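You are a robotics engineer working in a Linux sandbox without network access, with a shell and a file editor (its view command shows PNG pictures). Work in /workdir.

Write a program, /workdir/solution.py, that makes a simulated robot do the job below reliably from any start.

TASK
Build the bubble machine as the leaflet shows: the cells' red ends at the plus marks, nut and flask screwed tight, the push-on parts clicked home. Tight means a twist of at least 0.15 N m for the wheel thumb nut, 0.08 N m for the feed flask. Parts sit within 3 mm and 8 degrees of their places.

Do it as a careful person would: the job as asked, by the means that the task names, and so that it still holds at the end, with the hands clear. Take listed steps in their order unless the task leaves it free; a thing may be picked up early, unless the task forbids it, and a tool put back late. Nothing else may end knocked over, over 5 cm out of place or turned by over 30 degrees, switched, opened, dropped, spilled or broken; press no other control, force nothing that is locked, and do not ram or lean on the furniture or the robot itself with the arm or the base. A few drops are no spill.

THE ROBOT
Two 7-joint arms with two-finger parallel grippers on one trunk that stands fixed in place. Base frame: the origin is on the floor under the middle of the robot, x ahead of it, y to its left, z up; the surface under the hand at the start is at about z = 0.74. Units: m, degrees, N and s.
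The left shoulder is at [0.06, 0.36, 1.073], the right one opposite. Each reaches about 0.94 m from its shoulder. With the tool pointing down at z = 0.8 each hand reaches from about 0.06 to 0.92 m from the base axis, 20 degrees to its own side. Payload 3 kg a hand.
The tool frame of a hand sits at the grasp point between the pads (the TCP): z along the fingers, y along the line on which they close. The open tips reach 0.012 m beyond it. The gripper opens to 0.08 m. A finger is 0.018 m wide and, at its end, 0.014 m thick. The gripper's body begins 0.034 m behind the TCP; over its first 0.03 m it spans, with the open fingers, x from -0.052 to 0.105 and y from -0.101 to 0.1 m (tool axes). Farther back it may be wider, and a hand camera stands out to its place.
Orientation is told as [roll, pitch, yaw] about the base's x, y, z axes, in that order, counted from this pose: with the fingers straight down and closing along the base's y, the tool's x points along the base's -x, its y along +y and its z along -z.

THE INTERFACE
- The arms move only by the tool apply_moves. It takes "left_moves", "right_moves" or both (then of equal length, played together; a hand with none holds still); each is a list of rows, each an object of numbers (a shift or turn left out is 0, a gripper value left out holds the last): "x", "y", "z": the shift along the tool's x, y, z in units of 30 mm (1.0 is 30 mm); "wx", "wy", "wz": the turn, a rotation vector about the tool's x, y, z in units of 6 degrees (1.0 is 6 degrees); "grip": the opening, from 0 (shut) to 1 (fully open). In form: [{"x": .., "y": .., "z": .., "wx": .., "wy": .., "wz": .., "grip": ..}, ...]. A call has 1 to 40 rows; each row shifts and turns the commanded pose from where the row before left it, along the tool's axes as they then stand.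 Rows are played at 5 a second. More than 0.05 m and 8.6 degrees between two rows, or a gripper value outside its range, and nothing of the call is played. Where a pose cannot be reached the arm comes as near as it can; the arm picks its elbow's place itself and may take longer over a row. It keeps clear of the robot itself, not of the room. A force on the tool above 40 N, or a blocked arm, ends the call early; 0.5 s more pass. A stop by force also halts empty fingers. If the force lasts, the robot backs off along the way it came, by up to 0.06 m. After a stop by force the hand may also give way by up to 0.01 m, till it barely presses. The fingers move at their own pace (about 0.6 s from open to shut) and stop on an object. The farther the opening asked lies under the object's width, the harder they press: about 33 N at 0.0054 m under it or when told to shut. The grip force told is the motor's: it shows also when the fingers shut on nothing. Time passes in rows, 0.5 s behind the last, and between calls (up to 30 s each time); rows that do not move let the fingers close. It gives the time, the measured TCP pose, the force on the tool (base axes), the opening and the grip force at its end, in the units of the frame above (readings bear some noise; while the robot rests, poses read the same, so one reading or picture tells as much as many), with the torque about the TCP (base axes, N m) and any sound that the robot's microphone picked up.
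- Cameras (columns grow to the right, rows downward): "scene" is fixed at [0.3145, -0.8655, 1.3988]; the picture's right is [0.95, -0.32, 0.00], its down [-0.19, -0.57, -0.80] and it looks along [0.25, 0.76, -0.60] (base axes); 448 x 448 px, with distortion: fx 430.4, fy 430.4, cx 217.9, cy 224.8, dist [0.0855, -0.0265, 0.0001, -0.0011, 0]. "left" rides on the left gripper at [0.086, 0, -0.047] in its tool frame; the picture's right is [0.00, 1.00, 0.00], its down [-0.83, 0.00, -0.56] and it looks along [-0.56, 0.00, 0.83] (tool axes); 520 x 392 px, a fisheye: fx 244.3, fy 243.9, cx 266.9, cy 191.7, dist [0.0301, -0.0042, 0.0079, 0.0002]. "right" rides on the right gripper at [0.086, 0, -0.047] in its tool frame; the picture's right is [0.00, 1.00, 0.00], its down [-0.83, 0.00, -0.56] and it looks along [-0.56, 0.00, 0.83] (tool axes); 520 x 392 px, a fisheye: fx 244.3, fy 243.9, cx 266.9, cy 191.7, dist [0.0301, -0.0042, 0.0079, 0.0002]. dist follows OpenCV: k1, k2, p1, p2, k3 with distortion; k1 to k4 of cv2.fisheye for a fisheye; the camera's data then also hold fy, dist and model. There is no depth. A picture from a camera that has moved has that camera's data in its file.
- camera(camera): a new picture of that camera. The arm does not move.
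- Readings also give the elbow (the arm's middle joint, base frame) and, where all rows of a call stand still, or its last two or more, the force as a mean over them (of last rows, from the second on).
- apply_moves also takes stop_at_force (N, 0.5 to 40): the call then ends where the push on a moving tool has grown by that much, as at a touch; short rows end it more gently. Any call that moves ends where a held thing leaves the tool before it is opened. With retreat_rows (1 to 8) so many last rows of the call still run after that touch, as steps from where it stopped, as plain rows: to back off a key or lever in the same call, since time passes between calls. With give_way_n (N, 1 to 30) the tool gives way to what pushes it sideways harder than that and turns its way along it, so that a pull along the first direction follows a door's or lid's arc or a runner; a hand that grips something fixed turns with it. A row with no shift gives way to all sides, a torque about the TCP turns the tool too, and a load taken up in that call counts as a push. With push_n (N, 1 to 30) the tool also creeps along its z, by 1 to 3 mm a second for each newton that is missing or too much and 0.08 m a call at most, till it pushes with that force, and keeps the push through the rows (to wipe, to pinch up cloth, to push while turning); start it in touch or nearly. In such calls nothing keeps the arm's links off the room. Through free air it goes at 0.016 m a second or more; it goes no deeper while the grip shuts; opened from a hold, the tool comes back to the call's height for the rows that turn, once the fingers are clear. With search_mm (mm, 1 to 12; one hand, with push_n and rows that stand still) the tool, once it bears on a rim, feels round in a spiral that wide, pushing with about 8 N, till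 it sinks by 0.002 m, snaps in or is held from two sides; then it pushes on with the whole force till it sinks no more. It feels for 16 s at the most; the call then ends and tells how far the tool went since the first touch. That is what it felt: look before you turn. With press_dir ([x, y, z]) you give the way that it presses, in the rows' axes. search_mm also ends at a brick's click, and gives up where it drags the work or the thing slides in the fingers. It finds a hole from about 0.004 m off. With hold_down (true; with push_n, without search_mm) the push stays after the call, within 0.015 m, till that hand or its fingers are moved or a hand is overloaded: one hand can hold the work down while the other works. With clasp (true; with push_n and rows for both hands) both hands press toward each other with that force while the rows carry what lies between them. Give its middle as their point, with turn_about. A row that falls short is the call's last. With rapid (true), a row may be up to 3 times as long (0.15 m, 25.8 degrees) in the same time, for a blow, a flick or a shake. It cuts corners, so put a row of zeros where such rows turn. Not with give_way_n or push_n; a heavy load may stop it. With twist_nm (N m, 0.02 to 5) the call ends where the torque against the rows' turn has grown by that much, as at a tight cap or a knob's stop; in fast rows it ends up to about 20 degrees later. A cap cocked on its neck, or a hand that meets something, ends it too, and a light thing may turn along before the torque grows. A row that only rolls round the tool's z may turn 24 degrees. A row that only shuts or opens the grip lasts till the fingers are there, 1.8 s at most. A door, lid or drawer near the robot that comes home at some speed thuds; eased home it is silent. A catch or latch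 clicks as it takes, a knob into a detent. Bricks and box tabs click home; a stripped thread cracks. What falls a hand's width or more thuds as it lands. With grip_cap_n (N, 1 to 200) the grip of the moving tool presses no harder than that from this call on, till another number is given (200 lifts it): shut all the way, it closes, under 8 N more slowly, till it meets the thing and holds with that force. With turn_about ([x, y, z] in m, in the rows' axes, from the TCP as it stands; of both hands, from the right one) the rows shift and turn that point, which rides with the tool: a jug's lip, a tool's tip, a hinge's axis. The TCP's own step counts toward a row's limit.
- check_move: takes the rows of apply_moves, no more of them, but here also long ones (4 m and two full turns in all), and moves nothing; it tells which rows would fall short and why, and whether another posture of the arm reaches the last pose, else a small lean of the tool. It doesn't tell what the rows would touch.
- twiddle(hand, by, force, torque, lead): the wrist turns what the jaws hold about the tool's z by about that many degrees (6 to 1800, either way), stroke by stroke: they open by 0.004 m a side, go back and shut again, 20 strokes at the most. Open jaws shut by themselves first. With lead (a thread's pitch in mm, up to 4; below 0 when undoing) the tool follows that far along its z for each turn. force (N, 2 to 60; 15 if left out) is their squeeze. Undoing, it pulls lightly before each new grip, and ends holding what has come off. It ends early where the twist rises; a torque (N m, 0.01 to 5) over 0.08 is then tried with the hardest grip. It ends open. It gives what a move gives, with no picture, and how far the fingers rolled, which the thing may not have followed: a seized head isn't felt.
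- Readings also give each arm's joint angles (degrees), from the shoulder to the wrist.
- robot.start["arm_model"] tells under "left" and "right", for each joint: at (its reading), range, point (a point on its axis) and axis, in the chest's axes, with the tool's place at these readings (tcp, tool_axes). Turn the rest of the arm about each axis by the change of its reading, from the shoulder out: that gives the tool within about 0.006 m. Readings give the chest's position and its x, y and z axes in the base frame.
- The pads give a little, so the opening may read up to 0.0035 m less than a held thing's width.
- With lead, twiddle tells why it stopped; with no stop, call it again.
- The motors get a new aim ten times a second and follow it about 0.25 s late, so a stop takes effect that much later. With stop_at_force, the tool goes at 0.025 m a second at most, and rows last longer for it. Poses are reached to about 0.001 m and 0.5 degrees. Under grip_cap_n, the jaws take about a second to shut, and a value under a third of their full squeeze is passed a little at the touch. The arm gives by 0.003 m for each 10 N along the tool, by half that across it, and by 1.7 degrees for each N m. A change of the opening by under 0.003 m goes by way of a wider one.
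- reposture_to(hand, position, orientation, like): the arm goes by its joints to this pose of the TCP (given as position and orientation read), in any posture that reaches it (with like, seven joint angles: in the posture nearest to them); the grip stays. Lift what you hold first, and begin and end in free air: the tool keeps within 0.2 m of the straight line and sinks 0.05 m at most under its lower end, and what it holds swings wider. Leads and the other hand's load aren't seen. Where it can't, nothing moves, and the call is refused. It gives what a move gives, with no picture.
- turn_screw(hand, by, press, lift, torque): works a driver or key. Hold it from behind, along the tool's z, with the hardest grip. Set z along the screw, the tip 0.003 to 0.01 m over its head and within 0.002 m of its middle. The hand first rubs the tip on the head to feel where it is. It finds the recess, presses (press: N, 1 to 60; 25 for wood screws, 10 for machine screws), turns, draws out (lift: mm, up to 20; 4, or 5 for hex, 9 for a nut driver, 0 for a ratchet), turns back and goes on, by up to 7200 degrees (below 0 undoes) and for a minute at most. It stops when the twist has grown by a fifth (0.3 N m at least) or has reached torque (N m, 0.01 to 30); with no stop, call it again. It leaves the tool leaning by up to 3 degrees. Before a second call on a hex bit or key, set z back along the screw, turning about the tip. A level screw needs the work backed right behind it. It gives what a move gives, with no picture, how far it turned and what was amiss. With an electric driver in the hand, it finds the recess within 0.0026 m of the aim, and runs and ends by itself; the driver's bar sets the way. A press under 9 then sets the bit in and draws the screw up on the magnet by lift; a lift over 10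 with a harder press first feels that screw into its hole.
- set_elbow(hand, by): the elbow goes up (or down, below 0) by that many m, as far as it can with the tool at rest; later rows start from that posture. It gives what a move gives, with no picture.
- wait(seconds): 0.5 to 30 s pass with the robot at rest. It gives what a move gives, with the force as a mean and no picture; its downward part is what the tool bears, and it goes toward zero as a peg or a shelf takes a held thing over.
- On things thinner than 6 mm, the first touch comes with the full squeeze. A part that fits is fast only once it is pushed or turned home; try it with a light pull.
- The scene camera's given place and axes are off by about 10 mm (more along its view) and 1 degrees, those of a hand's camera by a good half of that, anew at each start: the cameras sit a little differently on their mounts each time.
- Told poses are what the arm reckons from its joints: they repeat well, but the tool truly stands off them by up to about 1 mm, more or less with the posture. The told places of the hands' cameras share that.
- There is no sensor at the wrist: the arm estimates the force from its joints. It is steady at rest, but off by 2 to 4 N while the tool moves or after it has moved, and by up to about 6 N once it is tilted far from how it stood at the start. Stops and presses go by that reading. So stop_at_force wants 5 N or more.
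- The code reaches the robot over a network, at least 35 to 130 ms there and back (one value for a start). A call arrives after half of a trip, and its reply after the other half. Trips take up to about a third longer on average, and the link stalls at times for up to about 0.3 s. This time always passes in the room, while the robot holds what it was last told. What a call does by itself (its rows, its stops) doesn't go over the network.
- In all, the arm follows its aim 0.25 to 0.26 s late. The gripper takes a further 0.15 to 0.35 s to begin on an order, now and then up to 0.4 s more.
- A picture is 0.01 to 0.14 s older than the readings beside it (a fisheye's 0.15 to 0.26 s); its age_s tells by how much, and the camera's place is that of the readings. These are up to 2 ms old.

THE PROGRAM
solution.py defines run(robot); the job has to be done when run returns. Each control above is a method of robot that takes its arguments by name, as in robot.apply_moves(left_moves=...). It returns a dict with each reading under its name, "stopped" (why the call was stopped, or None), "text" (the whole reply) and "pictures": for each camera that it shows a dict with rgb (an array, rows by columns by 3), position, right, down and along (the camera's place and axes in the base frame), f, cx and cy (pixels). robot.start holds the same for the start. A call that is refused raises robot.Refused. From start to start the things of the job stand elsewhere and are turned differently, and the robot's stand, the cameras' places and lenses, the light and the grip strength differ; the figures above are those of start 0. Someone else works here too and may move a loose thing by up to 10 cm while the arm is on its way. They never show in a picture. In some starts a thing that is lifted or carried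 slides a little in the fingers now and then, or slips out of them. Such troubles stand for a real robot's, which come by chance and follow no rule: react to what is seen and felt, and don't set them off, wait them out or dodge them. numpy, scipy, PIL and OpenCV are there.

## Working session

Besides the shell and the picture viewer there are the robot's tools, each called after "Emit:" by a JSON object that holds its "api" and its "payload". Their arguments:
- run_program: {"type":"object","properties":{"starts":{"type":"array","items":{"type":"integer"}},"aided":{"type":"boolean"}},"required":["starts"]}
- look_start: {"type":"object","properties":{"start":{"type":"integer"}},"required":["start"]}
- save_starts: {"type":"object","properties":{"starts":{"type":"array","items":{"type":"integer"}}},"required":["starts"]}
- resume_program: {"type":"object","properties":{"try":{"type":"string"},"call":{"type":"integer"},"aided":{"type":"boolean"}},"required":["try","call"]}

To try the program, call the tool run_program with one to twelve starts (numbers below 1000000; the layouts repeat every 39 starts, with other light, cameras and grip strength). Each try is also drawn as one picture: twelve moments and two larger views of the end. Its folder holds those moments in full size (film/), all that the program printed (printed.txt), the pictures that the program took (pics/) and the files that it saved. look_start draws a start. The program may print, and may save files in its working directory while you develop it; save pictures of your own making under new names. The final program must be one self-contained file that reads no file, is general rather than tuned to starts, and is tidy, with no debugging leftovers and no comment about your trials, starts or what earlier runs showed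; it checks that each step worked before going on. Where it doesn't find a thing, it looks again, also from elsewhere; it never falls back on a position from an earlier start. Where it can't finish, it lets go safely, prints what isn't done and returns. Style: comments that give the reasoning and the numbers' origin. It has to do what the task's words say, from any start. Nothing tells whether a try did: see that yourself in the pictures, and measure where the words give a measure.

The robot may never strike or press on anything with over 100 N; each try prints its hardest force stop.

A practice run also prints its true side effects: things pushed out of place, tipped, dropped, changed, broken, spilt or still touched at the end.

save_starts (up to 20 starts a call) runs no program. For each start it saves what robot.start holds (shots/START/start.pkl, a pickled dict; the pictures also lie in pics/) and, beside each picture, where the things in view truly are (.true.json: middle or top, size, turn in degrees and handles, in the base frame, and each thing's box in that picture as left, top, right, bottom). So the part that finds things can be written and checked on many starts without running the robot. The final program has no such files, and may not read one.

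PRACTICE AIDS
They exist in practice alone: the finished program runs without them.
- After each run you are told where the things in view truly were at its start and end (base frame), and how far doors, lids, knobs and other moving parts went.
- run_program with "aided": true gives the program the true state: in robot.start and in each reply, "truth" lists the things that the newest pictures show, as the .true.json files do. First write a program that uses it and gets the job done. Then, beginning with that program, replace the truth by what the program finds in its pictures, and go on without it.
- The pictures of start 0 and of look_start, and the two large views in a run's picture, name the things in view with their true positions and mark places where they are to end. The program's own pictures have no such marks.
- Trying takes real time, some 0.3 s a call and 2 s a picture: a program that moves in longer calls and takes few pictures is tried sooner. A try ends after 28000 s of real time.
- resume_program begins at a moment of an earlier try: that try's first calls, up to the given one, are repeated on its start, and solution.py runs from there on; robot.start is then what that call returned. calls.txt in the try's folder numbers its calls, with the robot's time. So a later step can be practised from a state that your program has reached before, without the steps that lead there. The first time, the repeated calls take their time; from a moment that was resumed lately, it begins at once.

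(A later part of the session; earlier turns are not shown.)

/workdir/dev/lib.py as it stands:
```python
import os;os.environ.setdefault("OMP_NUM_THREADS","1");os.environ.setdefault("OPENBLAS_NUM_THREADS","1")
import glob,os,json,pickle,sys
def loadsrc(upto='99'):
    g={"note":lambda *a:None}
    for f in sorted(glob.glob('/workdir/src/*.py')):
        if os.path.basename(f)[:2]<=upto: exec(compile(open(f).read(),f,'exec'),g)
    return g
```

```bash
cd /workdir; sed -e 's/stopped in row [0-9]* ([a-z]* hand): the force on the tool changed by as much as was asked.*/TOUCH/' -e 's/the commanded pose.*//' runs/009_start6/notes.txt | grep -v elbow | cut -c1-200 | sed -n 1,330p
```

```text
 17 calibrated right 0.81 [642.9 -52.5 739.7] -89.03 [-3.1 0.3 14.1 3.3 10.6 -7.5]
 43 calibrated left 0.89 [642.8 -52.2 739.9] -89.02 [1.8 -4.1 7.3 1.3 1.7 -2.6]
 55   search hub 0.87 [697.8 -297.8 748.9] 0.00
 55   search cover 0.83 [503.6 -2.6 750.1] 0.00
 55   search rack 0.87 [515.4 168.9 745.0] 0.00
 55   search stand 0.74 [769.8 41.4 749.0] 0.00
 55   search duct 0.61 [520.5 266.0 768.0] 0.00
 55   search dish 0.73 [555.1 377.0 753.2] 0.00
 55   search nut 0.95 [592.9 -306.5 748.4] 0.00
 55   search gearbox 0.72 [659.7 153.0 785.7] 0.00
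 55   search wick 0.84 [723.7 247.0 766.6] 0.00
 55   search flask 0.54 [770.3 40.8 775.2] 0.00
 55   search fan 0.78 [826.2 256.9 751.8] 0.00
 55   search wand 0.81 [799.4 -289.8 746.9] 0.00
 55   search wand 0.89 [821.6 -89.2 746.9] 0.00
 55   search wand 0.85 [709.1 -456.5 746.9] 0.00
 55   search wand 0.86 [496.0 -507.6 746.9] 0.00
 55   search wand 0.86 [490.3 -294.3 746.9] 0.00
 55   search wand 0.85 [496.4 -149.7 746.9] 0.00
 55   search cell 0.72 [457.7 325.0 746.8] 90.00
 55   search cell 0.61 [537.4 163.5 752.8] 90.00
 55   search arm 0.70 [765.4 141.2 748.0] 0.00
 55   search knob 0.69 [576.9 -236.6 749.0] 0.00
 55   search motor 0.67 [630.3 272.9 759.5] 0.00
 55   search flask 0.54 [770.3 40.8 775.2] 0.00
 61   search flask 0.77 [768.9 41.2 774.8] 0.00
 61 cell mount left 1.63 1.52 35.60 27.60 [537.4 163.5 759.3] [599.3 -8.3 773.4] 0.00 0.00
 65   hover 0.78 [0.78 -0.26 0.00] 0.58
 68   grip 13.00 [27.6] [-0.6 -0.3 0.3 -1.7 1.7 -3.9]
 73   hold 0.95 [0.8 0.1 -0.4 -0.0 -6.4 -1.4] 13.00
 73   base 0.76 [-1.0 0.4 0.3 0.1 -0.5 3.1]
 75     [0.18 -0.33 0.31] [0.2 1.6 -1.6] TOUCH
 79   base 0.76 [-0.0 -0.3 -0.1 -0.1 0.0 -2.7]
 79   seated 0.81 0.62 [-0.8 0.5 -0.1 -0.7 2.1 0.0]
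 79 cell mount left 4.42 1.55 35.60 27.60 [457.7 325.0 753.3] [600.4 -73.4 773.6] 0.00 0.03
 83   hover 0.69 [0.24 0.25 0.00] 0.28
 86   grip 13.00 [23.5] [0.3 -0.4 -0.2 -0.0 -0.0 -0.3]
 88 TROUBLE the left hand was stopped in row 7 (left hand): the held thing left the tool; 
 98   search cell 0.88 [456.2 319.3 746.8] 90.00
 98 cell mount left 4.54 1.55 35.60 27.60 [456.2 319.3 753.3] [600.4 -73.4 773.6] 0.00 0.03
102   hover 0.73 [0.37 0.15 0.00] 0.07
105   grip 13.00 [24.7] [-0.6 -0.2 -0.4 5.2 -1.7 -1.2]
108 TROUBLE the left hand was stopped in row 5 (left hand): the held thing left the tool; 
118   search cell 0.40
127   search cell 0.40
147   search cell 0.40
168   search cell 0.40
168 cell NO ERRAND 8
168 knob mount right 0.61 1.53 44 36 [576.9 -236.6 755.0] [598.1 57.7 775.0] 0.00 0.03
173   hover 0.63 [-0.35 -0.15 0.00] 3.11
176   grip 21.10 [24.3] [0.0 -0.1 0.2 0.0 0.0 2.8]
181   hold 1.00 [-0.5 -0.0 -0.0 -0.3 -1.3 -0.0] 21.10
181   base 0.77 [1.6 0.4 -0.5 -0.1 0.5 -0.9]
183     [-0.68 0.60 0.42] [1.6 0.3 3.0] heard: snap | TOUCH
187   base 0.83 [-0.0 -0.6 -0.1 -0.0 -0.2 -0.2]
187   seated 0.97 0.58 [0.3 0.1 0.4 1.1 0.7 -0.0]
187 cover mount right 0.72 3.60 53.60 45.60 [503.6 -2.6 756.0] [599.8 -41.8 775.6] 0.00 0.01
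191   hover 0.91 [0.38 0.18 0.00] 0.13
194   grip 31.40 [24.1] [-0.1 0.1 1.0 1.7 3.5 4.0]
200   hold 0.84 [0.2 -0.0 0.1 -0.2 -8.5 -2.9] 31.40
200   base 0.97 [-0.3 0.2 0.1 -0.1 0.8 -0.9]
202     [0.3 -0.7 13.4] [1.8 -1.0 2.1] TOUCH
203     [-0.0 0.9 10.2] [0.5 0.0 11.4] 
204     [1.8 2.2 9.1] [0.1 1.1 2.3] the right tool went since the first touch: [0.0017, 0.0012, -0.0012] | stopped in row 5 (right hand): it sank and bears again, or is held from two sides; the comman
205     [1.9 4.6 8.0] [-9.5 -3.0 23.3] 
210   hold 0.17 [-0.8 -0.2 -0.1 -0.8 -1.5 -2.6] 31.40
210   base 0.97 [1.3 0.8 -0.2 0.0 -0.5 -8.7]
212     [-0.1 1.0 9.9] [-0.2 1.3 1.5] TOUCH
213     [0.2 1.4 8.8] [-3.6 0.7 14.3] 
214     [-1.2 3.5 8.4] [9.7 1.7 8.8] the right tool went since the first touch: [-0.0013, 0.0022, -0.0005]
215     [-0.9 4.2 8.0] [4.1 -1.8 25.9] 
220   hold 0.20 [-0.0 -0.1 -0.0 -0.7 -0.6 -2.8] 31.40
220   base 0.99 [0.6 -4.2 0.0 -0.1 -0.5 -5.3]
222     [0.0 0.2 8.6] [-0.8 0.5 1.8] TOUCH
223     [0.1 1.0 8.2] [-5.4 -0.3 11.7] 
224     [-1.7 0.2 8.2] [0.3 0.1 1.7] the right tool went since the first touch: [-0.0014, -0.0007, 0.0001] | stopped in row 5 (right hand): it sank and bears again, or is held from two sides; the comm
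225     [-1.0 1.2 8.0] [-6.3 -4.5 24.8] 
226 TROUBLE the battery cover wouldn't go home
232   hold 0.16 [0.0 -0.3 0.0 -0.8 0.2 3.5] 31.40
233   set down [0.24 0.19 0.20]
235 cover mount right 0.72 3.60 53.60 45.60 [503.6 -2.6 756.0] [596.7 -42.9 775.4] 0.00 0.02
239   hover 0.93 [-0.13 0.05 0.00] 0.07
242   grip 31.40 [24.1] [0.2 0.2 0.0 1.7 5.2 2.3]
247   hold 0.85 [0.5 -0.0 -0.1 -0.3 -9.7 -1.6] 31.40
247   base 1.00 [1.5 -0.8 -0.1 0.1 0.3 -7.3]
249     [0.1 0.6 13.2] [-1.8 0.1 2.1] TOUCH
250     [-0.1 1.3 11.0] [-2.5 1.8 10.1] 
251     [-2.6 0.9 8.2] [1.8 -0.2 3.3] the right tool went since the first touch: [-0.0027, -0.0002, -0.0028] | stopped in row 5 (right hand): it sank and bears again, or is held from two sides; the co
252     [-2.1 1.9 7.8] [-4.3 -3.5 22.6] 
257   hold 0.13 [-0.1 -0.1 -0.0 0.0 4.4 -3.5] 31.40
257   base 1.00 [1.5 -1.8 -0.1 -0.1 0.1 1.2]
259     [-0.2 -0.3 4.9] [-0.3 -1.7 2.3] TOUCH
260     [-0.49 -0.73 -0.00] [-4.0 -3.7 12.4] heard: snap
264   base 0.94 [0.0 -0.3 0.3 -0.0 0.4 1.3]
264   seated 0.99 0.69 [-0.9 0.2 0.4 1.8 -2.3 2.2]
264 wand RELAY right 2.12 1.37 36 28 [795.8 -95.9 754.0] [577.0 -433.3 754.0] 0.00 0.00
268   hover 0.92 [-0.27 -0.46 0.00] 0.24
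271   grip 13.80 [25.0] [-0.4 0.2 -0.7 -0.0 -1.7 -3.1]
276   hold 0.96 [-1.7 0.0 -0.2 -0.5 -5.1 -0.1] 13.80
277   set down [0.50 -0.05 -0.72]
279 arm RELAY left 2.25 4.41 39.80 31.80 [749.9 165.0 756.4] [451.6 60.0 756.4] 15.00 15.00
284   hover 0.60 [-0.14 0.48 0.00] 0.17
287   grip 17.80 [24.8] [0.0 0.2 0.4 -0.4 -0.0 1.3]
293   hold 0.65 [-0.0 0.0 0.1 -0.2 -5.4 1.1] 17.80
294   set down [0.11 0.43 0.33]
296 gearbox mount left 0.29 0.33 40 32 [659.7 153.0 799.0] [661.8 -46.0 818.6] 0.00 0.03
301   hover 0.75 [-0.18 0.37 0.00] 0.79
304   grip 17.00 [23.3] [0.4 -0.3 0.7 -5.2 3.5 4.6]
309   hold 0.86 [-0.2 -0.0 -0.1 -0.7 -0.1 -3.8] 17.00
309   base 0.92 [0.0 -0.0 -0.3 0.3 -1.1 0.4]
311     [0.11 0.26 0.71] [0.8 0.9 5.0] 
315   base 0.89 [-0.1 -0.2 0.4 -0.0 0.1 0.9]
315   seated 0.92 0.70 [-0.3 0.1 -0.0 -2.0 2.0 -4.5]
315 motor mount left 0.53 0.69 46 38 [630.3 272.9 766.0] [661.7 29.2 785.6] 0.00 0.03
320   hover 0.68 [-0.86 -0.09 0.00] 0.04
323   grip 22.80 [24.1] [-0.2 -0.1 0.5 3.5 -1.7 -0.1]
329   hold 0.70 [-0.2 0.0 -0.1 0.0 -1.8 -0.0] 22.80
329   base 0.95 [-0.4 1.1 0.6 -0.1 0.2 -1.0]
331     [-0.73 -0.01 -0.03] [-0.5 1.9 -1.0] heard: snap | TOUCH
335   base 0.90 [0.2 0.1 0.1 -0.0 -0.1 -1.5]
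335   seated 0.65 0.59 [-0.1 -0.6 0.2 -0.2 -3.7 -0.0]
335 fan mount left 0.83 0.73 37.40 29.40 [826.0 256.9 765.5] [663.0 29.4 811.8] 0.00 0.02
339   hover 0.83 [-0.36 0.48 0.00] 0.49
342   grip 14.90 [24.3] [-0.0 0.3 -0.7 -3.5 0.0 -6.8]
348   hold 0.88 [-0.2 0.0 -0.0 -0.5 -1.4 11.7] 14.90
348   base 0.91 [0.2 -1.0 -0.6 -0.0 -0.4 1.3]
350     [-0.04 0.00 0.48] [-0.8 2.3 -1.8] heard: snap | TOUCH
354   base 0.94 [0.1 0.1 -0.0 0.0 0.2 0.3]
354   seated 0.89 0.73 [0.1 -0.1 0.4 0.1 -3.8 3.0]
354 dish mount left 0.33 5.05 74 66 [555.1 377.0 764.0] [661.5 -120.9 783.7] 0.00 0.03
359   hover 0.79 [-0.18 0.40 0.00] 1.58
362   grip 51.30 [24.0] [-0.2 -0.5 0.0 5.2 3.5 -1.4]
367   hold 0.99 [-0.0 0.0 -0.4 -0.2 -5.0 -0.3] 51.30
367   base 0.96 [0.1 -0.5 -0.3 0.4 0.4 2.3]
369     [0.92 -0.02 0.56] [1.3 1.4 0.9] 
373   base 0.88 [-0.2 0.1 0.3 -0.1 0.2 -2.5]
373   seated 0.83 0.40 [0.4 0.5 0.4 0.6 0.2 -0.1]
373 duct mount left 0.27 0.60 79 71 [520.5 266.0 790.0] [661.5 29.2 809.7] 0.00 0.02
378   hover 0.80 [0.32 -0.09 0.00] 1.99
381   grip 56.20 [24.3] [-0.0 0.0 -0.5 -3.5 3.5 -4.3]
387   hold 0.84 [0.5 -0.0 -0.3 0.5 1.4 -0.3] 56.20
387   base 0.88 [-0.0 0.4 0.0 -0.3 -0.4 0.8]
389     [-0.32 0.31 0.47] [-0.60 1.10 -0.50] heard: snap | TOUCH
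393   base 0.88 [0.1 0.1 0.3 0.1 0.1 -0.9]
393   seated 0.99 0.84 [-0.1 -0.1 0.0 -0.2 0.4 -0.1]
393 wick mount left 0.29 1.32 48 40 [723.7 247.0 788.0] [661.5 -120.9 812.0] 0.00 0.02
398   hover 0.64 [-0.78 0.32 0.00] 3.14
401   grip 25.30 [12.5] [-0.0 -0.0 0.0 3.5 -1.7 0.5]
406   hold 0.99 [-0.1 -0.1 -0.1 -0.7 -0.1 -0.1] 25.30
406   base 0.92 [0.0 -0.6 -0.6 -0.0 0.3 2.3]
406   parent dish 0.69 0.77 [0.7 0.7 -0.0 0.0 0.0 0.1] 45.00
408     [0.9 -0.3 12.4] [-0.6 1.6 -2.8] TOUCH
409     [2.2 -1.5 7.5] [-1.7 3.8 7.4] the left tool went since the first touch: [0.0012, -0.0008, -0.0043]
414   hold 0.53 [1.8 -0.2 0.0 1.8 1.8 -0.1] 25.00
414   base 0.93 [-0.3 0.0 0.1 0.0 0.0 0.2]
414   parent dish 0.68 0.76 [-1.2 0.3 0.0 -0.0 -0.0 -0.0] 45.00
416     [0.6 -0.5 7.9] [-0.7 2.0 -0.2] TOUCH
417     [-2.2 -0.2 3.9] [1.2 2.5 5.8] the left tool went since the first touch: [-0.0023, 0.0, -0.0035]
422   hold 0.54 [1.4 -0.1 0.1 0.0 0.9 -0.1] 25.00
422   base 0.93 [0.1 -0.2 -0.1 -0.0 -0.0 1.2]
422   parent dish 0.72 0.94 [-0.5 -1.1 0.0 -0.0 -0.0 -0.0] 45.00
424     [0.4 -0.4 13.9] [0.3 2.2 -1.4] TOUCH
425     [-0.2 2.3 3.6] [-0.8 1.3 -1.9] the left tool went since the first touch: [-0.0006, 0.0028, -0.0101] | stopped in row 5 (left hand): it sank and bears again, or is held from two sides; the comm
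426 TROUBLE the foam wick wouldn't go home
433   hold 0.67 [-2.2 0.3 0.1 -0.1 -0.3 -0.3] 25.10
434   set down [0.2 -2.0 2.6]
436 wick mount left 0.29 1.28 48 40 [723.7 247.0 788.0] [660.3 -120.1 811.5] 0.00 0.01
441   hover 0.67 [0.9 -1.5 0.0] 2.21
444   grip 25.20 [12.3] [-0.4 0.1 0.5 -5.2 -0.0 1.6]
449   hold 0.96 [0.3 0.1 -0.0 0.4 0.2 -0.0] 25.20
449   base 0.84 [-0.9 1.5 0.6 -0.2 0.1 -1.7]
449   parent dish 0.69 0.71 [1.6 -0.2 0.0 0.0 0.0 -0.2] 44.99
451     [0.07 0.26 -0.45] [1.4 2.0 2.0] 
455   base 0.92 [-0.0 0.0 0.0 0.2 -0.3 -2.3]
455   parent dish 0.67 0.64 [0.3 -0.0 -0.0 -0.0 0.0 -0.2] 44.98
455   seated 0.88 0.48 [-0.4 -0.1 -1.3 -5.1 -3.8 -0.0]
455 hub mount right 0.36 1.75 43.80 35.80 [697.8 -297.8 759.0] [662.5 -44.8 837.1] 0.00 0.01
460   hover 0.84 [0.10 -0.02 0.00] 0.02
463   grip 21.20 [24.5] [0.4 0.3 -0.5 0.0 0.0 1.7]
468   hold 0.33 [0.3 -0.0 -0.2 -0.6 0.6 -3.5] 21.20
468   base 0.92 [1.5 -0.9 -0.4 -0.0 0.3 1.9]
468   parent gearbox 0.92 0.95 [-0.5 0.3 -0.0 -0.0 0.0 16.0] 0.91
470     [0.98 -0.20 0.05] [0.80 -0.10 0.70] TOUCH
474   base 0.97 [-0.2 0.2 -0.1 0.0 0.4 -1.0]
474   parent gearbox 0.52 0.58 [1.1 0.1 0.0 0.0 -0.0 -0.0] 0.91
474   seated 0.86 0.35 [1.1 0.4 0.5 1.9 -1.3 0.2]
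474 wand mount right 0.27 3.07 36 28 [578.7 -432.3 754.0] [661.8 -12.8 835.2] 0.00 0.03
478   hover 0.92 [-1.4 -1.0 0.0] 0.13
481   grip 13.80 [25.9] [-0.2 -0.3 -0.5 1.8 -7.0 2.9]
486   hold 0.93 [-0.3 0.0 -0.1 -0.3 1.4 -1.5] 13.80
486   base 0.94 [0.5 0.2 -0.2 -0.0 -0.1 -0.1]
486   parent hub 0.67 0.86 [1.4 0.3 -0.0 -0.0 0.0 -1.9] -179.19
488     [0.83 0.24 -0.87] [2.0 -0.4 5.7] 
492   base 0.92 [0.1 -0.3 0.4 -0.0 -0.0 1.2]
492   parent hub 0.70 0.96 [-0.8 -0.3 0.0 -0.0 0.0 -29.4] 179.12
492   seated 0.63 0.35 [-0.1 -0.1 -2.1 0.3 11.9 4.1]
492 wand mount right 0.28 3.06 36 28 [520.4 -510.2 754.0] [661.5 -80.7 835.5] 0.00 0.02
496   hover 0.90 [-1.05 -0.37 0.00] 0.10
499   grip 13.80 [26.3] [-0.5 0.2 -0.3 -3.5 3.5 -2.3]
504   hold 0.80 [-0.3 -0.2 0.0 0.3 -0.7 0.9] 13.80
504   base 0.87 [-0.3 -0.2 -0.2 -0.1 -0.0 1.3]
504   parent hub 0.73 0.96 [0.2 -0.4 -0.0 -0.0 -0.0 -11.8] 178.45
506     [0.16 0.47 -1.12] [0.1 -0.5 6.8] 
511   base 0.83 [0.1 0.1 -0.0 -0.1 -0.3 -0.6]
511   parent hub 0.67 0.79 [1.2 -0.0 -0.0 0.0 0.0 3.7] -179.79
511   seated 0.83 0.64 [-0.1 -0.3 -0.9 -0.8 3.9 8.0]
511 wand mount right 0.27 6.14 36 19 [468.3 -305.3 754.0] [691.8 -28.1 835.3] 0.00 0.01
515   hover 0.93 [-0.25 -0.39 0.00] 0.10
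518   grip 13.80 [25.4] [-0.4 0.3 0.2 -5.2 5.2 -0.2]
523   hold 0.96 [-0.8 -0.0 -0.0 0.1 -6.0 -1.8] 13.80
523   base 0.90 [0.0 -0.4 -0.2 0.0 0.1 -0.5]
523   parent hub 0.66 0.82 [-0.5 0.2 0.0 0.0 0.0 4.3] -179.54
525     [1.3 0.4 -0.7] [-0.4 1.0 5.4] 
529   base 0.94 [-0.3 0.3 -0.1 0.2 0.0 0.1]
529   parent hub 0.71 0.84 [-0.4 0.7 0.0 0.0 -0.0 6.1] -179.19
529   seated 0.69 0.26 [0.0 -0.6 -1.7 -2.5 11.6 0.4]
529 wand mount right 0.48 6.11 36 19 [790.6 -266.9 754.0] [632.2 -63.3 834.9] 0.00 0.01
533   hover 0.84 [0.21 -0.88 0.00] 0.21
536   grip 13.80 [25.9] [0.1 -0.1 -0.2 1.7 -1.7 -2.4]
541   hold 0.85 [-0.1 -0.3 -0.1 0.2 0.0 3.5] 13.80
541   base 0.84 [-0.6 -0.6 0.2 0.1 0.2 -1.4]
541   parent hub 0.68 0.84 [0.4 -0.8 -0.0 0.0 -0.0 9.5] -178.65
543     [0.17 0.02 -0.21] [0.2 -1.0 3.4] TOUCH
547   base 0.84 [0.4 0.3 0.1 -0.0 -0.1 0.5]
547   parent hub 0.57 0.74 [0.2 -0.9 -0.0 -0.0 0.0 -9.5] -179.19
547   seated 0.86 0.42 [0.1 -0.2 -0.8 -1.9 4.0 -19.8]
547 wand mount right 0.29 6.32 36 19 [474.9 -161.5 754.0] [633.1 -28.4 835.3] 0.00 0.02
551   hover 0.92 [0.16 0.35 0.00] 0.07
554   grip 13.80 [26.5] [0.1 -0.1 -0.3 1.7 -7.0 -1.8]
559   hold 0.87 [0.3 -0.1 -0.0 -0.0 2.8 -3.9] 13.80
559   base 0.90 [-0.1 1.6 0.5 -0.2 -0.5 -2.1]
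559   parent hub 0.44 0.60 [-0.5 1.4 -0.0 0.0 -0.0 197.9] -167.86
561     [-0.2 1.0 10.8] [-0.4 -2.0 4.2] TOUCH
562     [-0.9 -1.0 9.1] [0.2 2.3 9.7] the right tool went since the first touch: [-0.0009, -0.0017, -0.0013]
567   hold 0.83 [-0.0 0.0 0.0 -0.1 1.2 1.2] 13.80
567   base 0.87 [-0.5 0.1 0.1 0.0 0.1 0.8]
567   parent hub 0.48 0.53 [-1.7 0.5 -0.0 0.0 -0.0 -151.9] -176.56
569     [-0.3 0.6 -1.3] [-0.7 0.0 4.5] 
574   base 0.90 [0.3 -0.2 0.2 -0.0 -0.1 -0.8]
574   parent hub 0.71 0.82 [-0.4 -0.0 -0.0 -0.0 0.0 15.7] -179.10
574   seated 0.77 0.33 [0.1 -0.3 -2.6 -1.8 10.1 1.7]
574 wand mount right 0.64 6.40 36 19 [695.7 -435.9 754.0] [692.4 -64.1 836.0] 0.00 0.02
578   hover 0.84 [-0.25 -0.62 0.00] 0.14
581   grip 13.80 [26.1] [0.4 -0.1 0.3 -0.0 3.5 1.4]
586   hold 0.81 [-0.1 -0.2 -0.2 -0.0 -2.3 7.3] 13.80
586   base 0.88 [0.6 -0.8 -0.6 -0.2 0.7 4.1]
586   parent hub 0.76 0.91 [1.0 -0.4 -0.0 -0.0 -0.0 -17.1] 179.92
588     [0.71 -0.09 -0.69] [-1.3 0.0 5.5] 
592   base 0.92 [0.1 0.1 0.0 -0.0 -0.1 0.4]
592   parent hub 0.76 0.80 [0.9 1.0 -0.0 -0.0 -0.0 -1.4] 179.84
592   seated 0.82 0.28 [0.0 -0.6 -0.6 0.3 4.8 -10.5]
592 nut mount right 0.27 1.24 49 41 [592.9 -306.5 757.5] [661.4 -46.3 853.4] 0.00 0.02
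596   hover 0.96 [-0.31 0.46 0.00] 1.78
599   grip 26.80 [24.4] [0.3 -0.9 -0.2 3.5 -1.7 -2.2]
604   hold 0.43 [0.0 0.0 0.0 -0.2 -0.2 -0.0] 26.60
604   base 0.88 [0.0 0.4 0.1 0.3 -0.2 -5.6]
604   parent hub 0.50 0.67 [-0.2 0.3 0.0 -0.0 -0.0 -21.7] 178.60
606     [0.6 0.2 8.9] [0.10 0.80 1.20] TOUCH
607   twiddle [660.1 -46.1 861.6] [1.6 -0.7 1.1] [-0.05 0.11 -0.06] 41.60 fingers rolled: 1100.0 | strokes: 7
608   twiddle [661.8 -46.9 860.3] [0.70 0.30 0.90] [-0.22 0.10 -0.06] 41.60 fingers rolled: 900.0 | strokes: 6
609   twiddle [661.5 -46.7 859.8] [0.5 -0.6 1.5] [0.13 0.04 -0.13] 41.80 fingers rolled: 205.0 | strokes: 4 | stopped: the twist at the wrist rose to the torque asked for
613   base 0.83 [-0.5 -0.8 -0.5 0.2 -0.1 3.3]
613   parent hub 0.58 0.69 [0.4 -1.3 -0.0 0.0 0.0 122.0] -174.41
613   seated 0.93 0.63 [-0.2 0.0 -0.1 -0.1 1.2 -0.0]
613 arm mount right 0.82 2.47 39.80 31.80 [451.1 60.0 754.5] [661.2 -173.1 846.0] 0.00 0.01
617   hover 0.75 [0.50 -0.31 0.00] 0.25
620   grip 17.80 [24.7] [0.3 -0.3 0.4 1.7 1.7 -2.6]
625   hold 0.75 [-0.3 -0.1 -0.2 0.2 2.8 -0.8] 17.80
625   base 0.86 [-0.0 0.2 0.2 -0.2 0.2 -0.4]
627     [-0.15 -0.25 -0.49] [1.8 -0.7 2.0] heard: snap | TOUCH
631   base 0.91 [0.2 0.2 0.1 0.0 -0.1 -0.3]
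631   seated 0.77 0.52 [-0.5 -0.1 -0.6 -2.2 -3.2 4.7]
631 flask mount left 1.46 0.67 56 48 [768.9 41.2 794.8] [661.7 -121.2 885.8] 0.00 0.00
636   hover 0.79 [0.23 -0.45 0.00] 10.23
639   grip 33.10 [24.8] [0.7 0.3 -0.1 -1.7 0.0 -2.4]
643   hold 0.67 [0.3 -0.0 -0.1 0.2 -1.4 -0.0] 33.10
643   base 0.93 [-0.2 -0.3 0.1 -0.0 -0.2 -0.9]
643   parent arm 0.60 0.87 [1.0 -0.2 0.0 -0.0 0.0 8.8] -179.50
645     [-0.2 -1.2 2.6] [-2.6 -2.0 -0.7] TOUCH
646   twiddle [661.2 -120.4 885.4] [0.6 0.4 -2.5] [-0.03 -0.02 0.06] 51.30 fingers rolled: 525.0 | strokes: 6 | stopped: the twist at the wrist rose to the torque asked for
650   base 0.95 [-0.8 -0.7 0.2 0.0 -0.1 3.8]
650   parent arm 0.73 0.64 [-0.3 -0.1 -0.0 -0.0 0.0 4.8] -179.22
650   seated 0.91 0.48 [0.4 0.1 -1.5 -1.1 -0.3 -0.1]
```

```bash
cd /workdir; cat dev/rec.py dev/replay.py dev/fits.py dev/build.py; ls dev; ls runs/009_start6 | head; du -sh runs; df -h . | tail -1
```

```text
import pickle as _pk
class Recorder:
    """development only: logs every call and reply"""
    def __init__(s,robot):
        s._r=robot;s.Refused=robot.Refused;s.start=robot.start;s._f=open('log.pkl','wb');s._put('start',{},robot.start)
    def _put(s,name,kw,r):
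        r=dict(r)
        if r.get('pictures'): r['pictures']={c:{k:v for k,v in p.items() if k!='rgb'} for c,p in r['pictures'].items()}
        _pk.dump((name,kw,r),s._f);s._f.flush()
    def __getattr__(s,name):
        def call(**kw):
            r=getattr(s._r,name)(**kw);Recorder.n=getattr(Recorder,"n",0)+1;s._put(name,kw,r);return r
        return call
def _fmt(x):
    if isinstance(x,(float,np.floating)): return '%.2f'%x
    if isinstance(x,np.ndarray): return '['+' '.join('%.1f'%v if abs(x).max()>1.2 or len(x)!=3 else '%.2f'%v for v in x.ravel())+']'
    return str(x)
_NOTES=[]
def note(*a):
    if not _NOTES: _NOTES.append(open('notes.txt','w'))
    _NOTES[0].write('%3d '%getattr(Recorder,'n',0)+' '.join(map(_fmt,a))+'\n');_NOTES[0].flush()
def extra(r): return ' | '.join(l for l in r['text'].split('\n') if l and not l.startswith(('left_','right_','clock','chest')) and 'joints allow' not in l)
"""replay.py run [run...]: runs the run's own solution.py against its log, and keeps every fit in fits.pkl"""
from lib import *
import numpy as np,cv2
cv2.setNumThreads(1)
def readlog(run):
    out=[];f=open(f'/workdir/runs/{run}/log.pkl','rb')
    while True:
        try: out.append(pickle.load(f))
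        except EOFError: break
    return out
import functools
@functools.cache
def picfiles(run):
    out={};lg=readlog(run)
    for c in ('left','right','scene'):
        out.update(zip([(n,c) for n,l in enumerate(lg) if c in (l[2].get('pictures') or {})],sorted(glob.glob(f'/workdir/runs/{run}/pics/*_{c}.png'),key=lambda f:int(os.path.basename(f).split('_')[0]))))
    return out
class End(BaseException): pass
class Replay:
    class Refused(Exception): pass
    def __init__(s,run):
        s.run=run;s.log=readlog(run);s.n=0;s.start=s.reply(0)
    def reply(s,n):
        r=dict(s.log[n][2])
        if r.get('pictures'):
            r['pictures']={c:dict(p,rgb=cv2.imread(picfiles(s.run)[n,c])[:,:,::-1].copy(),n=n,side=c) for c,p in r['pictures'].items()}
        return r
    def __getattr__(s,name):
        def call(**kw):
            s.n+=1
            if s.n>=len(s.log) or s.log[s.n][0]!=name: raise End(f'{s.n} {name}')
            return s.reply(s.n)
        return call
def replay(run):
    g={};exec(compile(open(f'/workdir/runs/{run}/solution.py').read(),'solution.py','exec'),g)
    R=Replay(run);g['Recorder']=lambda r:r;g['note']=lambda *a:None;out=[];fit=g['fit'];init=g['View'].__init__
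    def vinit(s,p,*a): init(s,p,*a);s.n=p['n'];s.side=p['side']
    g['View'].__init__=vinit;names={id(v):k for k,v in g['SHAPES'].items()}
    def myfit(views,shape,pose,*a,**k):
        r=fit(views,shape,pose,*a,**k);others=k.get('others',a[1] if len(a)>1 else ())
        out.append(dict(n=R.n,by=sys._getframe(1).f_code.co_name,views=[(v.n,v.side,v.tool,v.opening,v.lens.error) for v in views],kind=names[id(shape)],pose=pose,result=r,others=[(names[id(s)],p) for s,p in others]));return r
    g['fit']=myfit
    try: g['run'](R)
    except BaseException as e: print('ended',R.n,repr(e))
    pickle.dump(out,open(f'/workdir/runs/{run}/fits.pkl','wb'))
if __name__=='__main__':
    for r in sys.argv[1:]: replay(r)
from cal5 import *
from replay import picfiles
def getview(run,n,side,tool,opening,error):
    p=pic(picfiles(run)[n,side]);L=Lens(p);L.error=inverse(CAMERA_MOUNT)@frame((0,0,.0008*(run[:3]=='007')))@CAMERA_MOUNT@error;v=View(p,L,tool,opening);v.n=n;return v
def fits(run,by=None,kind=None):
    for f in pickle.load(open(f'/workdir/runs/{run}/fits.pkl','rb')):
        if (by is None or f['by'] in by) and (kind is None or f['kind'] in kind):
            f['V']=[getview(run,*v) for v in f['views']];f['O']=[(SHAPES[k],p) for k,p in f['others']];yield f
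def overlay(v,kind,pose,others,text='',scale=2.6,**k):
    e=Edges(v,SHAPES[kind],pose,others);e.search(pose,2);e.trust=e.trust*(abs(e.misses(pose))<1)
    ims=draw([e],pose,None,scale=scale,**k)
    for im in ims: cv2.putText(im,text,(3,14),0,.5,(255,255,0),1)
    return ims
"""usage: build.py [upto] [extra files...]  -> solution.py"""
import sys,glob,os
upto=sys.argv[1] if len(sys.argv)>1 else '99'
parts=[open(f).read().strip('\n') for f in sorted(glob.glob('/workdir/src/*.py')) if os.path.basename(f)[:2]<=upto]
parts+=[open('/workdir/dev/'+f).read().strip('\n') for f in sys.argv[2:]]
open('/workdir/solution.py','w').write('\n\n\n'.join(parts)+'\n')
L004r.pkl
L004r2.pkl
a5.py
a6.py
a7.py
a8.py
a8b.py
a9.py
based.pkl
build.py
cache_005_start16.pkl
cache_005_start23.pkl
cache_005_start3.pkl
cache_005_start33.pkl
cache_005_start8.pkl
cache_005_start9.pkl
cal4.pkl
cal5.py
cam.py
e1.py
ed.py
f1.py
f2.py
f3.py
f4.py
f5.py
f6.py
fits.py
found5.pkl
g1.py
g2.py
g3.py
g4.py
jd.py
lay_005_start16.pkl
lay_005_start23.pkl
lay_005_start3.pkl
lay_005_start33.pkl
lay_005_start8.pkl
lay_005_start9.pkl
lib.py
logs.py
m5.py
meas.py
mont.py
old
p1.py
p2.py
p3.py
p4.py
p5.py
parts5.pkl
rec.py
replay.py
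src_007
x_probe.py
x_search.py
calls.txt
film
film.png
log.pkl
notes.txt
pics
printed.txt
solution.py
281M	runs
/dev/vda        252G  1.9G   80G   3% /
```

```bash
cd /workdir; cat src/20_shapes* src/30_paints* src/35_models*
```

```text
# ---------------------------------------------------------------- shapes

def block(paint, x, y, z, yaw=0.0, roll=0.0):
    """A box, given by its (low, high) spans in mm; it rolls about its own middle and yaws about the origin."""
    spans = np.array([x, y, z], float) * MM
    return dict(paint=paint, half=(spans[:, 1] - spans[:, 0]) / 2,
                middle=turn("z", yaw) @ spans.mean(axis=1), axes=turn("z", yaw) @ turn("x", roll))


def lathe(paint, outline, x=0.0, y=0.0):
    """A turned piece: a closed outline of (radius, height) in mm about an upright axis through x, y."""
    return dict(paint=paint, outline=np.array(outline, float) * MM, axis=np.array([x, y, 0.0]) * MM)


def rod(paint, radius, low, high, x=0.0, y=0.0):
    return lathe(paint, [(0, low), (radius, low), (radius, high), (0, high)], x, y)


def tube(paint, bore, radius, low, high, x=0.0, y=0.0):
    return lathe(paint, [(bore, low), (radius, low), (radius, high), (bore, high)], x, y)


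def square_tube(paint, inner, outer, low, high, x=0.0, y=0.0):
    """Four walls; inner and outer are the half widths along x and y."""
    z = (low, high)
    return ([block(paint, sorted((x + s * inner[0], x + s * outer[0])), (y - outer[1], y + outer[1]), z)
             for s in (-1, 1)]
            + [block(paint, (x - inner[0], x + inner[0]), sorted((y + s * inner[1], y + s * outer[1])), z)
               for s in (-1, 1)])


class Shape:
    """A rigid thing made of boxes and turned pieces: it can be hit by rays and lists its edges."""

    EDGE_STEP = 1.5 * MM        # about 3 px in a close look, so that neighbouring samples are independent

    def __init__(self, *pieces):
        self.boxes = [p for p in pieces if "half" in p]
        self.lathes = [p for p in pieces if "outline" in p]
        # A band is one side of an outline, swept about its axis: x, y, r0, z0, r1, z1.
        bands, self.band_paints = [], []
        for piece in self.lathes:
            for a, b in zip(piece["outline"], np.roll(piece["outline"], -1, axis=0)):
                if a[0] > 0 or b[0] > 0:
                    bands.append([*piece["axis"][:2], *a, *b])
                    self.band_paints.append(piece["paint"])
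        self.bands = np.array(bands).reshape(-1, 6)
        self.paints = [p["paint"] for p in self.boxes] + self.band_paints
        self.crease_points, self.crease_ways = self._creases()
        self.low, self.high = self.crease_points.min(axis=0), self.crease_points.max(axis=0)
        self.middle = (self.low + self.high) / 2
        self.radius = float(np.linalg.norm(self.crease_points - self.middle, axis=1).max()) + MM

    def _spread(self, length):
        count = max(2, int(length / self.EDGE_STEP + 0.37))
        return (np.arange(count) + 0.5) / count

    def _creases(self):
        points, ways = [], []
        for box in self.boxes:
            for i in range(3):
                along = 2 * self._spread(2 * box["half"][i]) - 1
                for signs in itertools.product((-1, 1), repeat=2):
                    local = np.tile(np.insert(np.array(signs, float), i, 0), (len(along), 1))
                    local[:, i] = along
                    points.append(box["middle"] + (local * box["half"]) @ box["axes"].T)
                    ways.append(np.tile(box["axes"][:, i], (len(along), 1)))
        for piece in self.lathes:
            for radius, z in piece["outline"]:
                if radius > 0:
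                    a = 2 * np.pi * self._spread(2 * np.pi * radius)
                    points.append(piece["axis"] + np.c_[radius * np.cos(a), radius * np.sin(a), np.full(len(a), z)])
                    ways.append(np.c_[-np.sin(a), np.cos(a), np.zeros(len(a))])
        return np.concatenate(points), np.concatenate(ways)

    def skin(self):
        """Points all over the surface, close enough that no finger fits between them."""
        step = max(5 * MM, self.radius / 22)

        def line(low, high):
            return np.linspace(low, high, math.ceil(abs(high - low) / step) + 1)

        points = []
        for box in self.boxes:
            grid = np.stack(np.meshgrid(*(line(-half, half) for half in box["half"])), axis=-1).reshape(-1, 3)
            points.append(box["middle"] + grid[(abs(grid) == box["half"]).any(axis=1)] @ box["axes"].T)
        for x, y, r0, z0, r1, z1 in self.bands:
            for share in line(0, math.hypot(r1 - r0, z1 - z0))[:-1] / math.hypot(r1 - r0, z1 - z0):
                radius = r0 + share * (r1 - r0)
                a = np.linspace(0, 2 * np.pi, 4 * math.ceil(radius / (2.5 * MM)) + 2)[:-1]
                points.append(np.c_[x + radius * np.cos(a), y + radius * np.sin(a), np.full(len(a), z0 + share * (z1 - z0))])
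        return np.concatenate(points)

    def edges(self, eye):
        """Points and directions of all creases, and of the round sides' outlines as seen from the eye."""
        points, ways = [self.crease_points], [self.crease_ways]
        for x, y, r0, z0, r1, z1 in self.bands:
            if abs(z1 - z0) < MM:
                continue
            away = math.hypot(eye[0] - x, eye[1] - y)
            radius_at_eye = r0 + (r1 - r0) * (eye[2] - z0) / (z1 - z0)
            if away <= abs(radius_at_eye):
                continue
            share = self._spread(abs(z1 - z0))[:, None]
            for side in (-1, 1):
                a = math.atan2(eye[1] - y, eye[0] - x) + side * math.acos(radius_at_eye / away)
                start = np.array([x + r0 * math.cos(a), y + r0 * math.sin(a), z0])
                end = np.array([x + r1 * math.cos(a), y + r1 * math.sin(a), z1])
                points.append(start + share * (end - start))
                ways.append(np.tile(unit(end - start), (len(share), 1)))
        return np.concatenate(points), np.concatenate(ways)

    def cast(self, eye, rays):
        """For unit rays from the eye: the distance to the first hit, the piece hit and its normal."""
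        depth, piece, normal = np.full(len(rays), np.inf), np.full(len(rays), -1), np.zeros((len(rays), 3))

        def aimed_at(middle, radius):
            to = middle - eye
            return np.flatnonzero(rays @ to >= math.sqrt(to @ to - radius ** 2) if to @ to > radius ** 2
                                  else np.ones(len(rays), bool))

        def keep(which, t, index, normals):
            nearer = (t > 0) & (t < depth[which])
            depth[which[nearer]], piece[which[nearer]], normal[which[nearer]] = t[nearer], index, normals[nearer]

        with np.errstate(divide="ignore", invalid="ignore"):
            for index, box in enumerate(self.boxes):
                which = aimed_at(box["middle"], np.linalg.norm(box["half"]))
                if len(which):
                    start, way = (eye - box["middle"]) @ box["axes"], rays[which] @ box["axes"]
                    a, b = (-box["half"] - start) / way, (box["half"] - start) / way
                    enter, leave = np.minimum(a, b), np.maximum(a, b).min(axis=1)
                    keep(which, np.where(enter.max(axis=1) < leave, enter.max(axis=1), -1), index,
                         box["axes"].T[enter.argmax(axis=1)])
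            for index, (x, y, r0, z0, r1, z1) in enumerate(self.bands, len(self.boxes)):
                which = aimed_at(np.array([x, y, (z0 + z1) / 2]), math.hypot(max(r0, r1), (z1 - z0) / 2))
                if not len(which):
                    continue
                start, way = eye - (x, y, z0), rays[which]
                if z0 == z1:
                    t = -start[2] / way[:, 2]
                    r = np.hypot(start[0] + t * way[:, 0], start[1] + t * way[:, 1])
                    keep(which, np.where((r - r0) * (r - r1) <= 0, t, -1), index, np.tile(UP, (len(which), 1)))
                    continue
                slope = (r1 - r0) / (z1 - z0)
                r = r0 + slope * start[2]
                a = way[:, 0] ** 2 + way[:, 1] ** 2 - (slope * way[:, 2]) ** 2
                b = way[:, :2] @ start[:2] - r * slope * way[:, 2]
                root = np.sqrt(b * b - a * (start[:2] @ start[:2] - r * r))
                for t in ((-b - root) / a, (-b + root) / a):
                    hit = start + t[:, None] * way
                    keep(which, np.where(hit[:, 2] * (hit[:, 2] - (z1 - z0)) <= 0, t, -1), index,
                         unit(np.c_[unit(hit[:, :2]), np.full(len(t), -slope)]))
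        return depth, piece, normal
# Colours as the logarithm of red, green and blue over those of the table top, read off the parts' upper faces; then
# by how much a face may be darker and lighter than that.
PAINTS = {
    "table": (0.0, 0.0, 0.0, 1.0, 0.6),
    "black": (-0.53, -0.64, -0.5, 1.0, 0.25),
    "blue": (-0.98, -0.47, 0.22, 1.2, 0.35),
    "green": (-0.45, 0.1, -0.31, 0.65, 0.35),
    "grey": (-0.08, -0.18, -0.01, 0.9, 0.35),
    "label": (0.52, 0.44, 0.64, 0.6, 0.35),
    "mirror": (-0.42, -0.44, -0.42, 0.5, 0.2),        # bright metal that shows the table
    "olive": (-0.15, 0.14, -0.41, 0.95, 0.3),
    "orange": (0.43, -0.31, -0.87, 0.8, 0.4),
    "pink": (0.46, -0.12, 0.19, 0.95, 0.3),
    "purple": (-0.02, -0.48, 0.35, 0.8, 0.3),
    "red": (0.45, -0.8, -0.79, 0.85, 0.45),
    "sky": (0.32, 0.41, 0.73, 0.5, 0.3),
    "steel": (0.14, 0.04, 0.2, 0.6, 0.8),
    "teal": (-1.0, -0.15, -0.03, 1.2, 0.35),
    "white": (0.62, 0.48, 0.59, 0.65, 0.45),
    "wood": (0.3, -0.08, -0.32, 1.0, 0.35),
    "yellow": (0.58, 0.28, -0.9, 0.75, 0.4),
}
# ---------------------------------------------------------------- the kit
# Sizes are in mm, measured by fitting these models to close pictures; rounded corners make some look a little under
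# size. A part's frame sits in the middle of its underside, or under its socket. The base's x runs toward the post;
# the wheel's row and the cells' row lie along it.

DECK = 20.0                                 # the top of the base's plate
WHEEL_ROW, CELL_ROW = 25.1, -42.8
MOTOR_AT, GEARBOX_AT, DISH_AT, POST_AT, KNOB_AT = -86.6, -11.5, 63.5, 115.5, -109.6
CELLS_AT = (-44.7, 21.5)
PIN_CIRCLE = 32.0                           # the radius on which the hub's six pins stand
RACK_TOP = 6.0
CUP_AT = POST_AT - DISH_AT                  # the arm reaches from the post to over the wick


def base_shape(plate_only=False):
    top = 19.2
    pieces = [block("purple", (-133, 133), (-69.4, 69.4), (3.5, top))]
    if plate_only:
        return Shape(*pieces)
    pieces += [block("purple", (POST_AT - 7.9, POST_AT + 7.9), (WHEEL_ROW - 7.9, WHEEL_ROW + 7.9), (top, 91.4)),
               block("purple", (POST_AT - 4, POST_AT + 4), (WHEEL_ROW - 4, WHEEL_ROW + 4), (91.4, 104)),
               tube("purple", 12.9, 15.8, top, 31.2, MOTOR_AT, WHEEL_ROW),
               tube("purple", 21, 24.55, top, 27.2, MOTOR_AT, WHEEL_ROW),
               tube("purple", 27.1, 29.45, top, 25.2, DISH_AT, WHEEL_ROW),
               *square_tube("purple", (18.6, 12.6), (21.35, 15.35), top, 31, GEARBOX_AT, WHEEL_ROW),
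               rod("steel", 3, top, 31.3, KNOB_AT, CELL_ROW)]
    ink = (top, top + 0.1)
    for x in CELLS_AT:
        pieces.append(block("white", (x + 16.8, x + 19.2), (-68.5, -58.5), ink))        # the upright of the plus
        for s in (-1, 1):
            pieces.append(block("white", (x + s * 18 - 5, x + s * 18 + 5), (-64.7, -62.3), ink))
            pieces.append(block("purple", sorted((x + s * 26, x + s * 28.3)), (CELL_ROW - 12.45, CELL_ROW + 12.45),
                                (top, 31.4)))
            pieces += [block("purple", sorted((x + s * 17, x + s * 23)),
                             sorted((CELL_ROW + t * 7.85, CELL_ROW + t * 10.15)), (top, 26.6)) for t in (-1, 1)]
    return Shape(*pieces)


def bossed_disc(paint, bore, radius, thickness, boss, height):
    return lathe(paint, [(bore, 0), (radius, 0), (radius, thickness), (boss, thickness), (boss, height), (bore, height)])


SHAPES = {
    "base": base_shape(),
    "plate": base_shape(plate_only=True),
    "cell": Shape(rod("green", 6.8, 0, 38.7), rod("red", 6.8, 38.7, 48.6), rod("mirror", 2.6, 48.6, 50)),
    "knob": Shape(lathe("black", [(0, 0), (10.5, 0), (10.5, 11.3), (11, 11.8), (11, 16.4), (9.6, 18), (0, 18)])),
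    "cover": Shape(block("white", (-65.3, 65.3), (-15.8, 15.8), (0.4, 19.9))),
    "gearbox": Shape(block("yellow", (-18.1, 18.1), (-12.05, 12.05), (0.5, 39.7)), rod("white", 9.1, 39.7, 57.8),
                     rod("mirror", 4, 57.8, 75.8), rod("mirror", 3, 75.8, 91)),
    "motor": Shape(rod("black", 12, 1, 4.8), rod("mirror", 12, 4.8, 25), rod("steel", 11.8, 25, 25.4),
                   rod("steel", 2, 25.4, 38)),
    "fan": Shape(rod("orange", 7.6, 0, 23.5),
                 *[block("orange", (7, 22), (-7.5, 7.5), (5.8, 6.4), yaw=72 * k, roll=29.6) for k in range(5)]),
    "dish": Shape(lathe("blue", [(0, 0.8), (26.1, 0.8), (26.1, 25.7), (23.1, 25.7), (23.1, 4), (17.3, 4), (17.3, 13.3),
                                 (13.5, 13.3), (13.5, 4), (0, 4)])),
    "duct": Shape(rod("teal", 28.5, 0.3, 55.7)),
    "wick": Shape(rod("olive", 13, 1.7, 51.6)),
    "hub": Shape(bossed_disc("white", 4.1, 41.05, 3.5, 10.9, 17.8),
                 *[block("white", (PIN_CIRCLE - 3.05, PIN_CIRCLE + 3.05), (-3.05, 3.05), (3.5, 15.7), yaw=60 * k)
                   for k in range(6)]),
    "wand": Shape(*square_tube("pink", (3.4, 3.4), (7, 7), 0, 13.9), block("pink", (7, 26.9), (-2.9, 2.9), (0, 3.2)),
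                  tube("pink", 12, 16.8, 0, 3.1, 43.4)),
    "nut": Shape(bossed_disc("red", 2.5, 29.65, 2.05, 13.55, 16.85)),
    "arm": Shape(*square_tube("grey", (4.4, 4.4), (8.9, 8.9), 0, 15.8), block("grey", (8.9, 38), (-5.8, 5.8), (0, 7.7)),
                 lathe("grey", [(2, 0), (14.7, 0), (14.7, 16), (10.5, 16), (10.5, 4), (2, 4)], CUP_AT)),
    # The label goes only part of the way round, so it is left out.
    "flask": Shape(rod("yellow", 9, 0, 15.3),
                   lathe("sky", [(0, 15.3), (10, 15.3), (15, 21), (17, 24), (17, 58.5), (15.5, 60), (0, 60)])),
    "stand": Shape(block("wood", (-28, 28), (-28, 28), (0, 18))),
    "rack": Shape(block("wood", (-40, 40), (-35, 35), (0, RACK_TOP)),
                  *[block("wood", (x - 1.5, x + 1.5), (y - 3, y + 3), (RACK_TOP, 10))
                    for x in (-32, -14, 14, 32) for y in (-20, 20)]),
    # An A3 sheet that leans back by 24 degrees; its frame sits under the middle of its foot, with y to the back.
    "leaflet": Shape(block("white", (-217.5, 217.5), (62, 64), (-13.4, 296.6), roll=-24)),
}


@functools.cache
def gripper_shape(opening):
    """The gripper in the tool's frame, at an opening in mm, a little larger than pictures and touch show it."""
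    pieces = [block("white", (-23, 23), (-104, 104), (-66, -34)), block("white", (-32, 32), (-104, 104), (-105, -66)),
              block("black", (-53, -28), (-17, 17), (-80, -44))]
    for s in (-1, 1):
        for paint, half, inner, outer, z in (("black", 9.5, 0, 14.5, (-10, 12)), ("white", 10, 4, 19, (-10, -2)),
                                             ("white", 11, 4, 27, (-34, -10))):
            pieces.append(block(paint, (-half, half), sorted((s * (opening / 2 + inner), s * (opening / 2 + outer))), z))
    return Shape(*pieces)


def fingertip_shape(opening):
    """The faces of the fingertips that the camera sees: a black pad on a white backing, at an opening in mm."""
    return Shape(*[block(paint, (8, 9), sorted((s * (opening / 2 + inner), s * (opening / 2 + outer))), (-9, 9.8))
                   for s in (-1, 1) for paint, inner, outer in (("black", 0, 9.8), ("white", 9.8, 14.3))])
```

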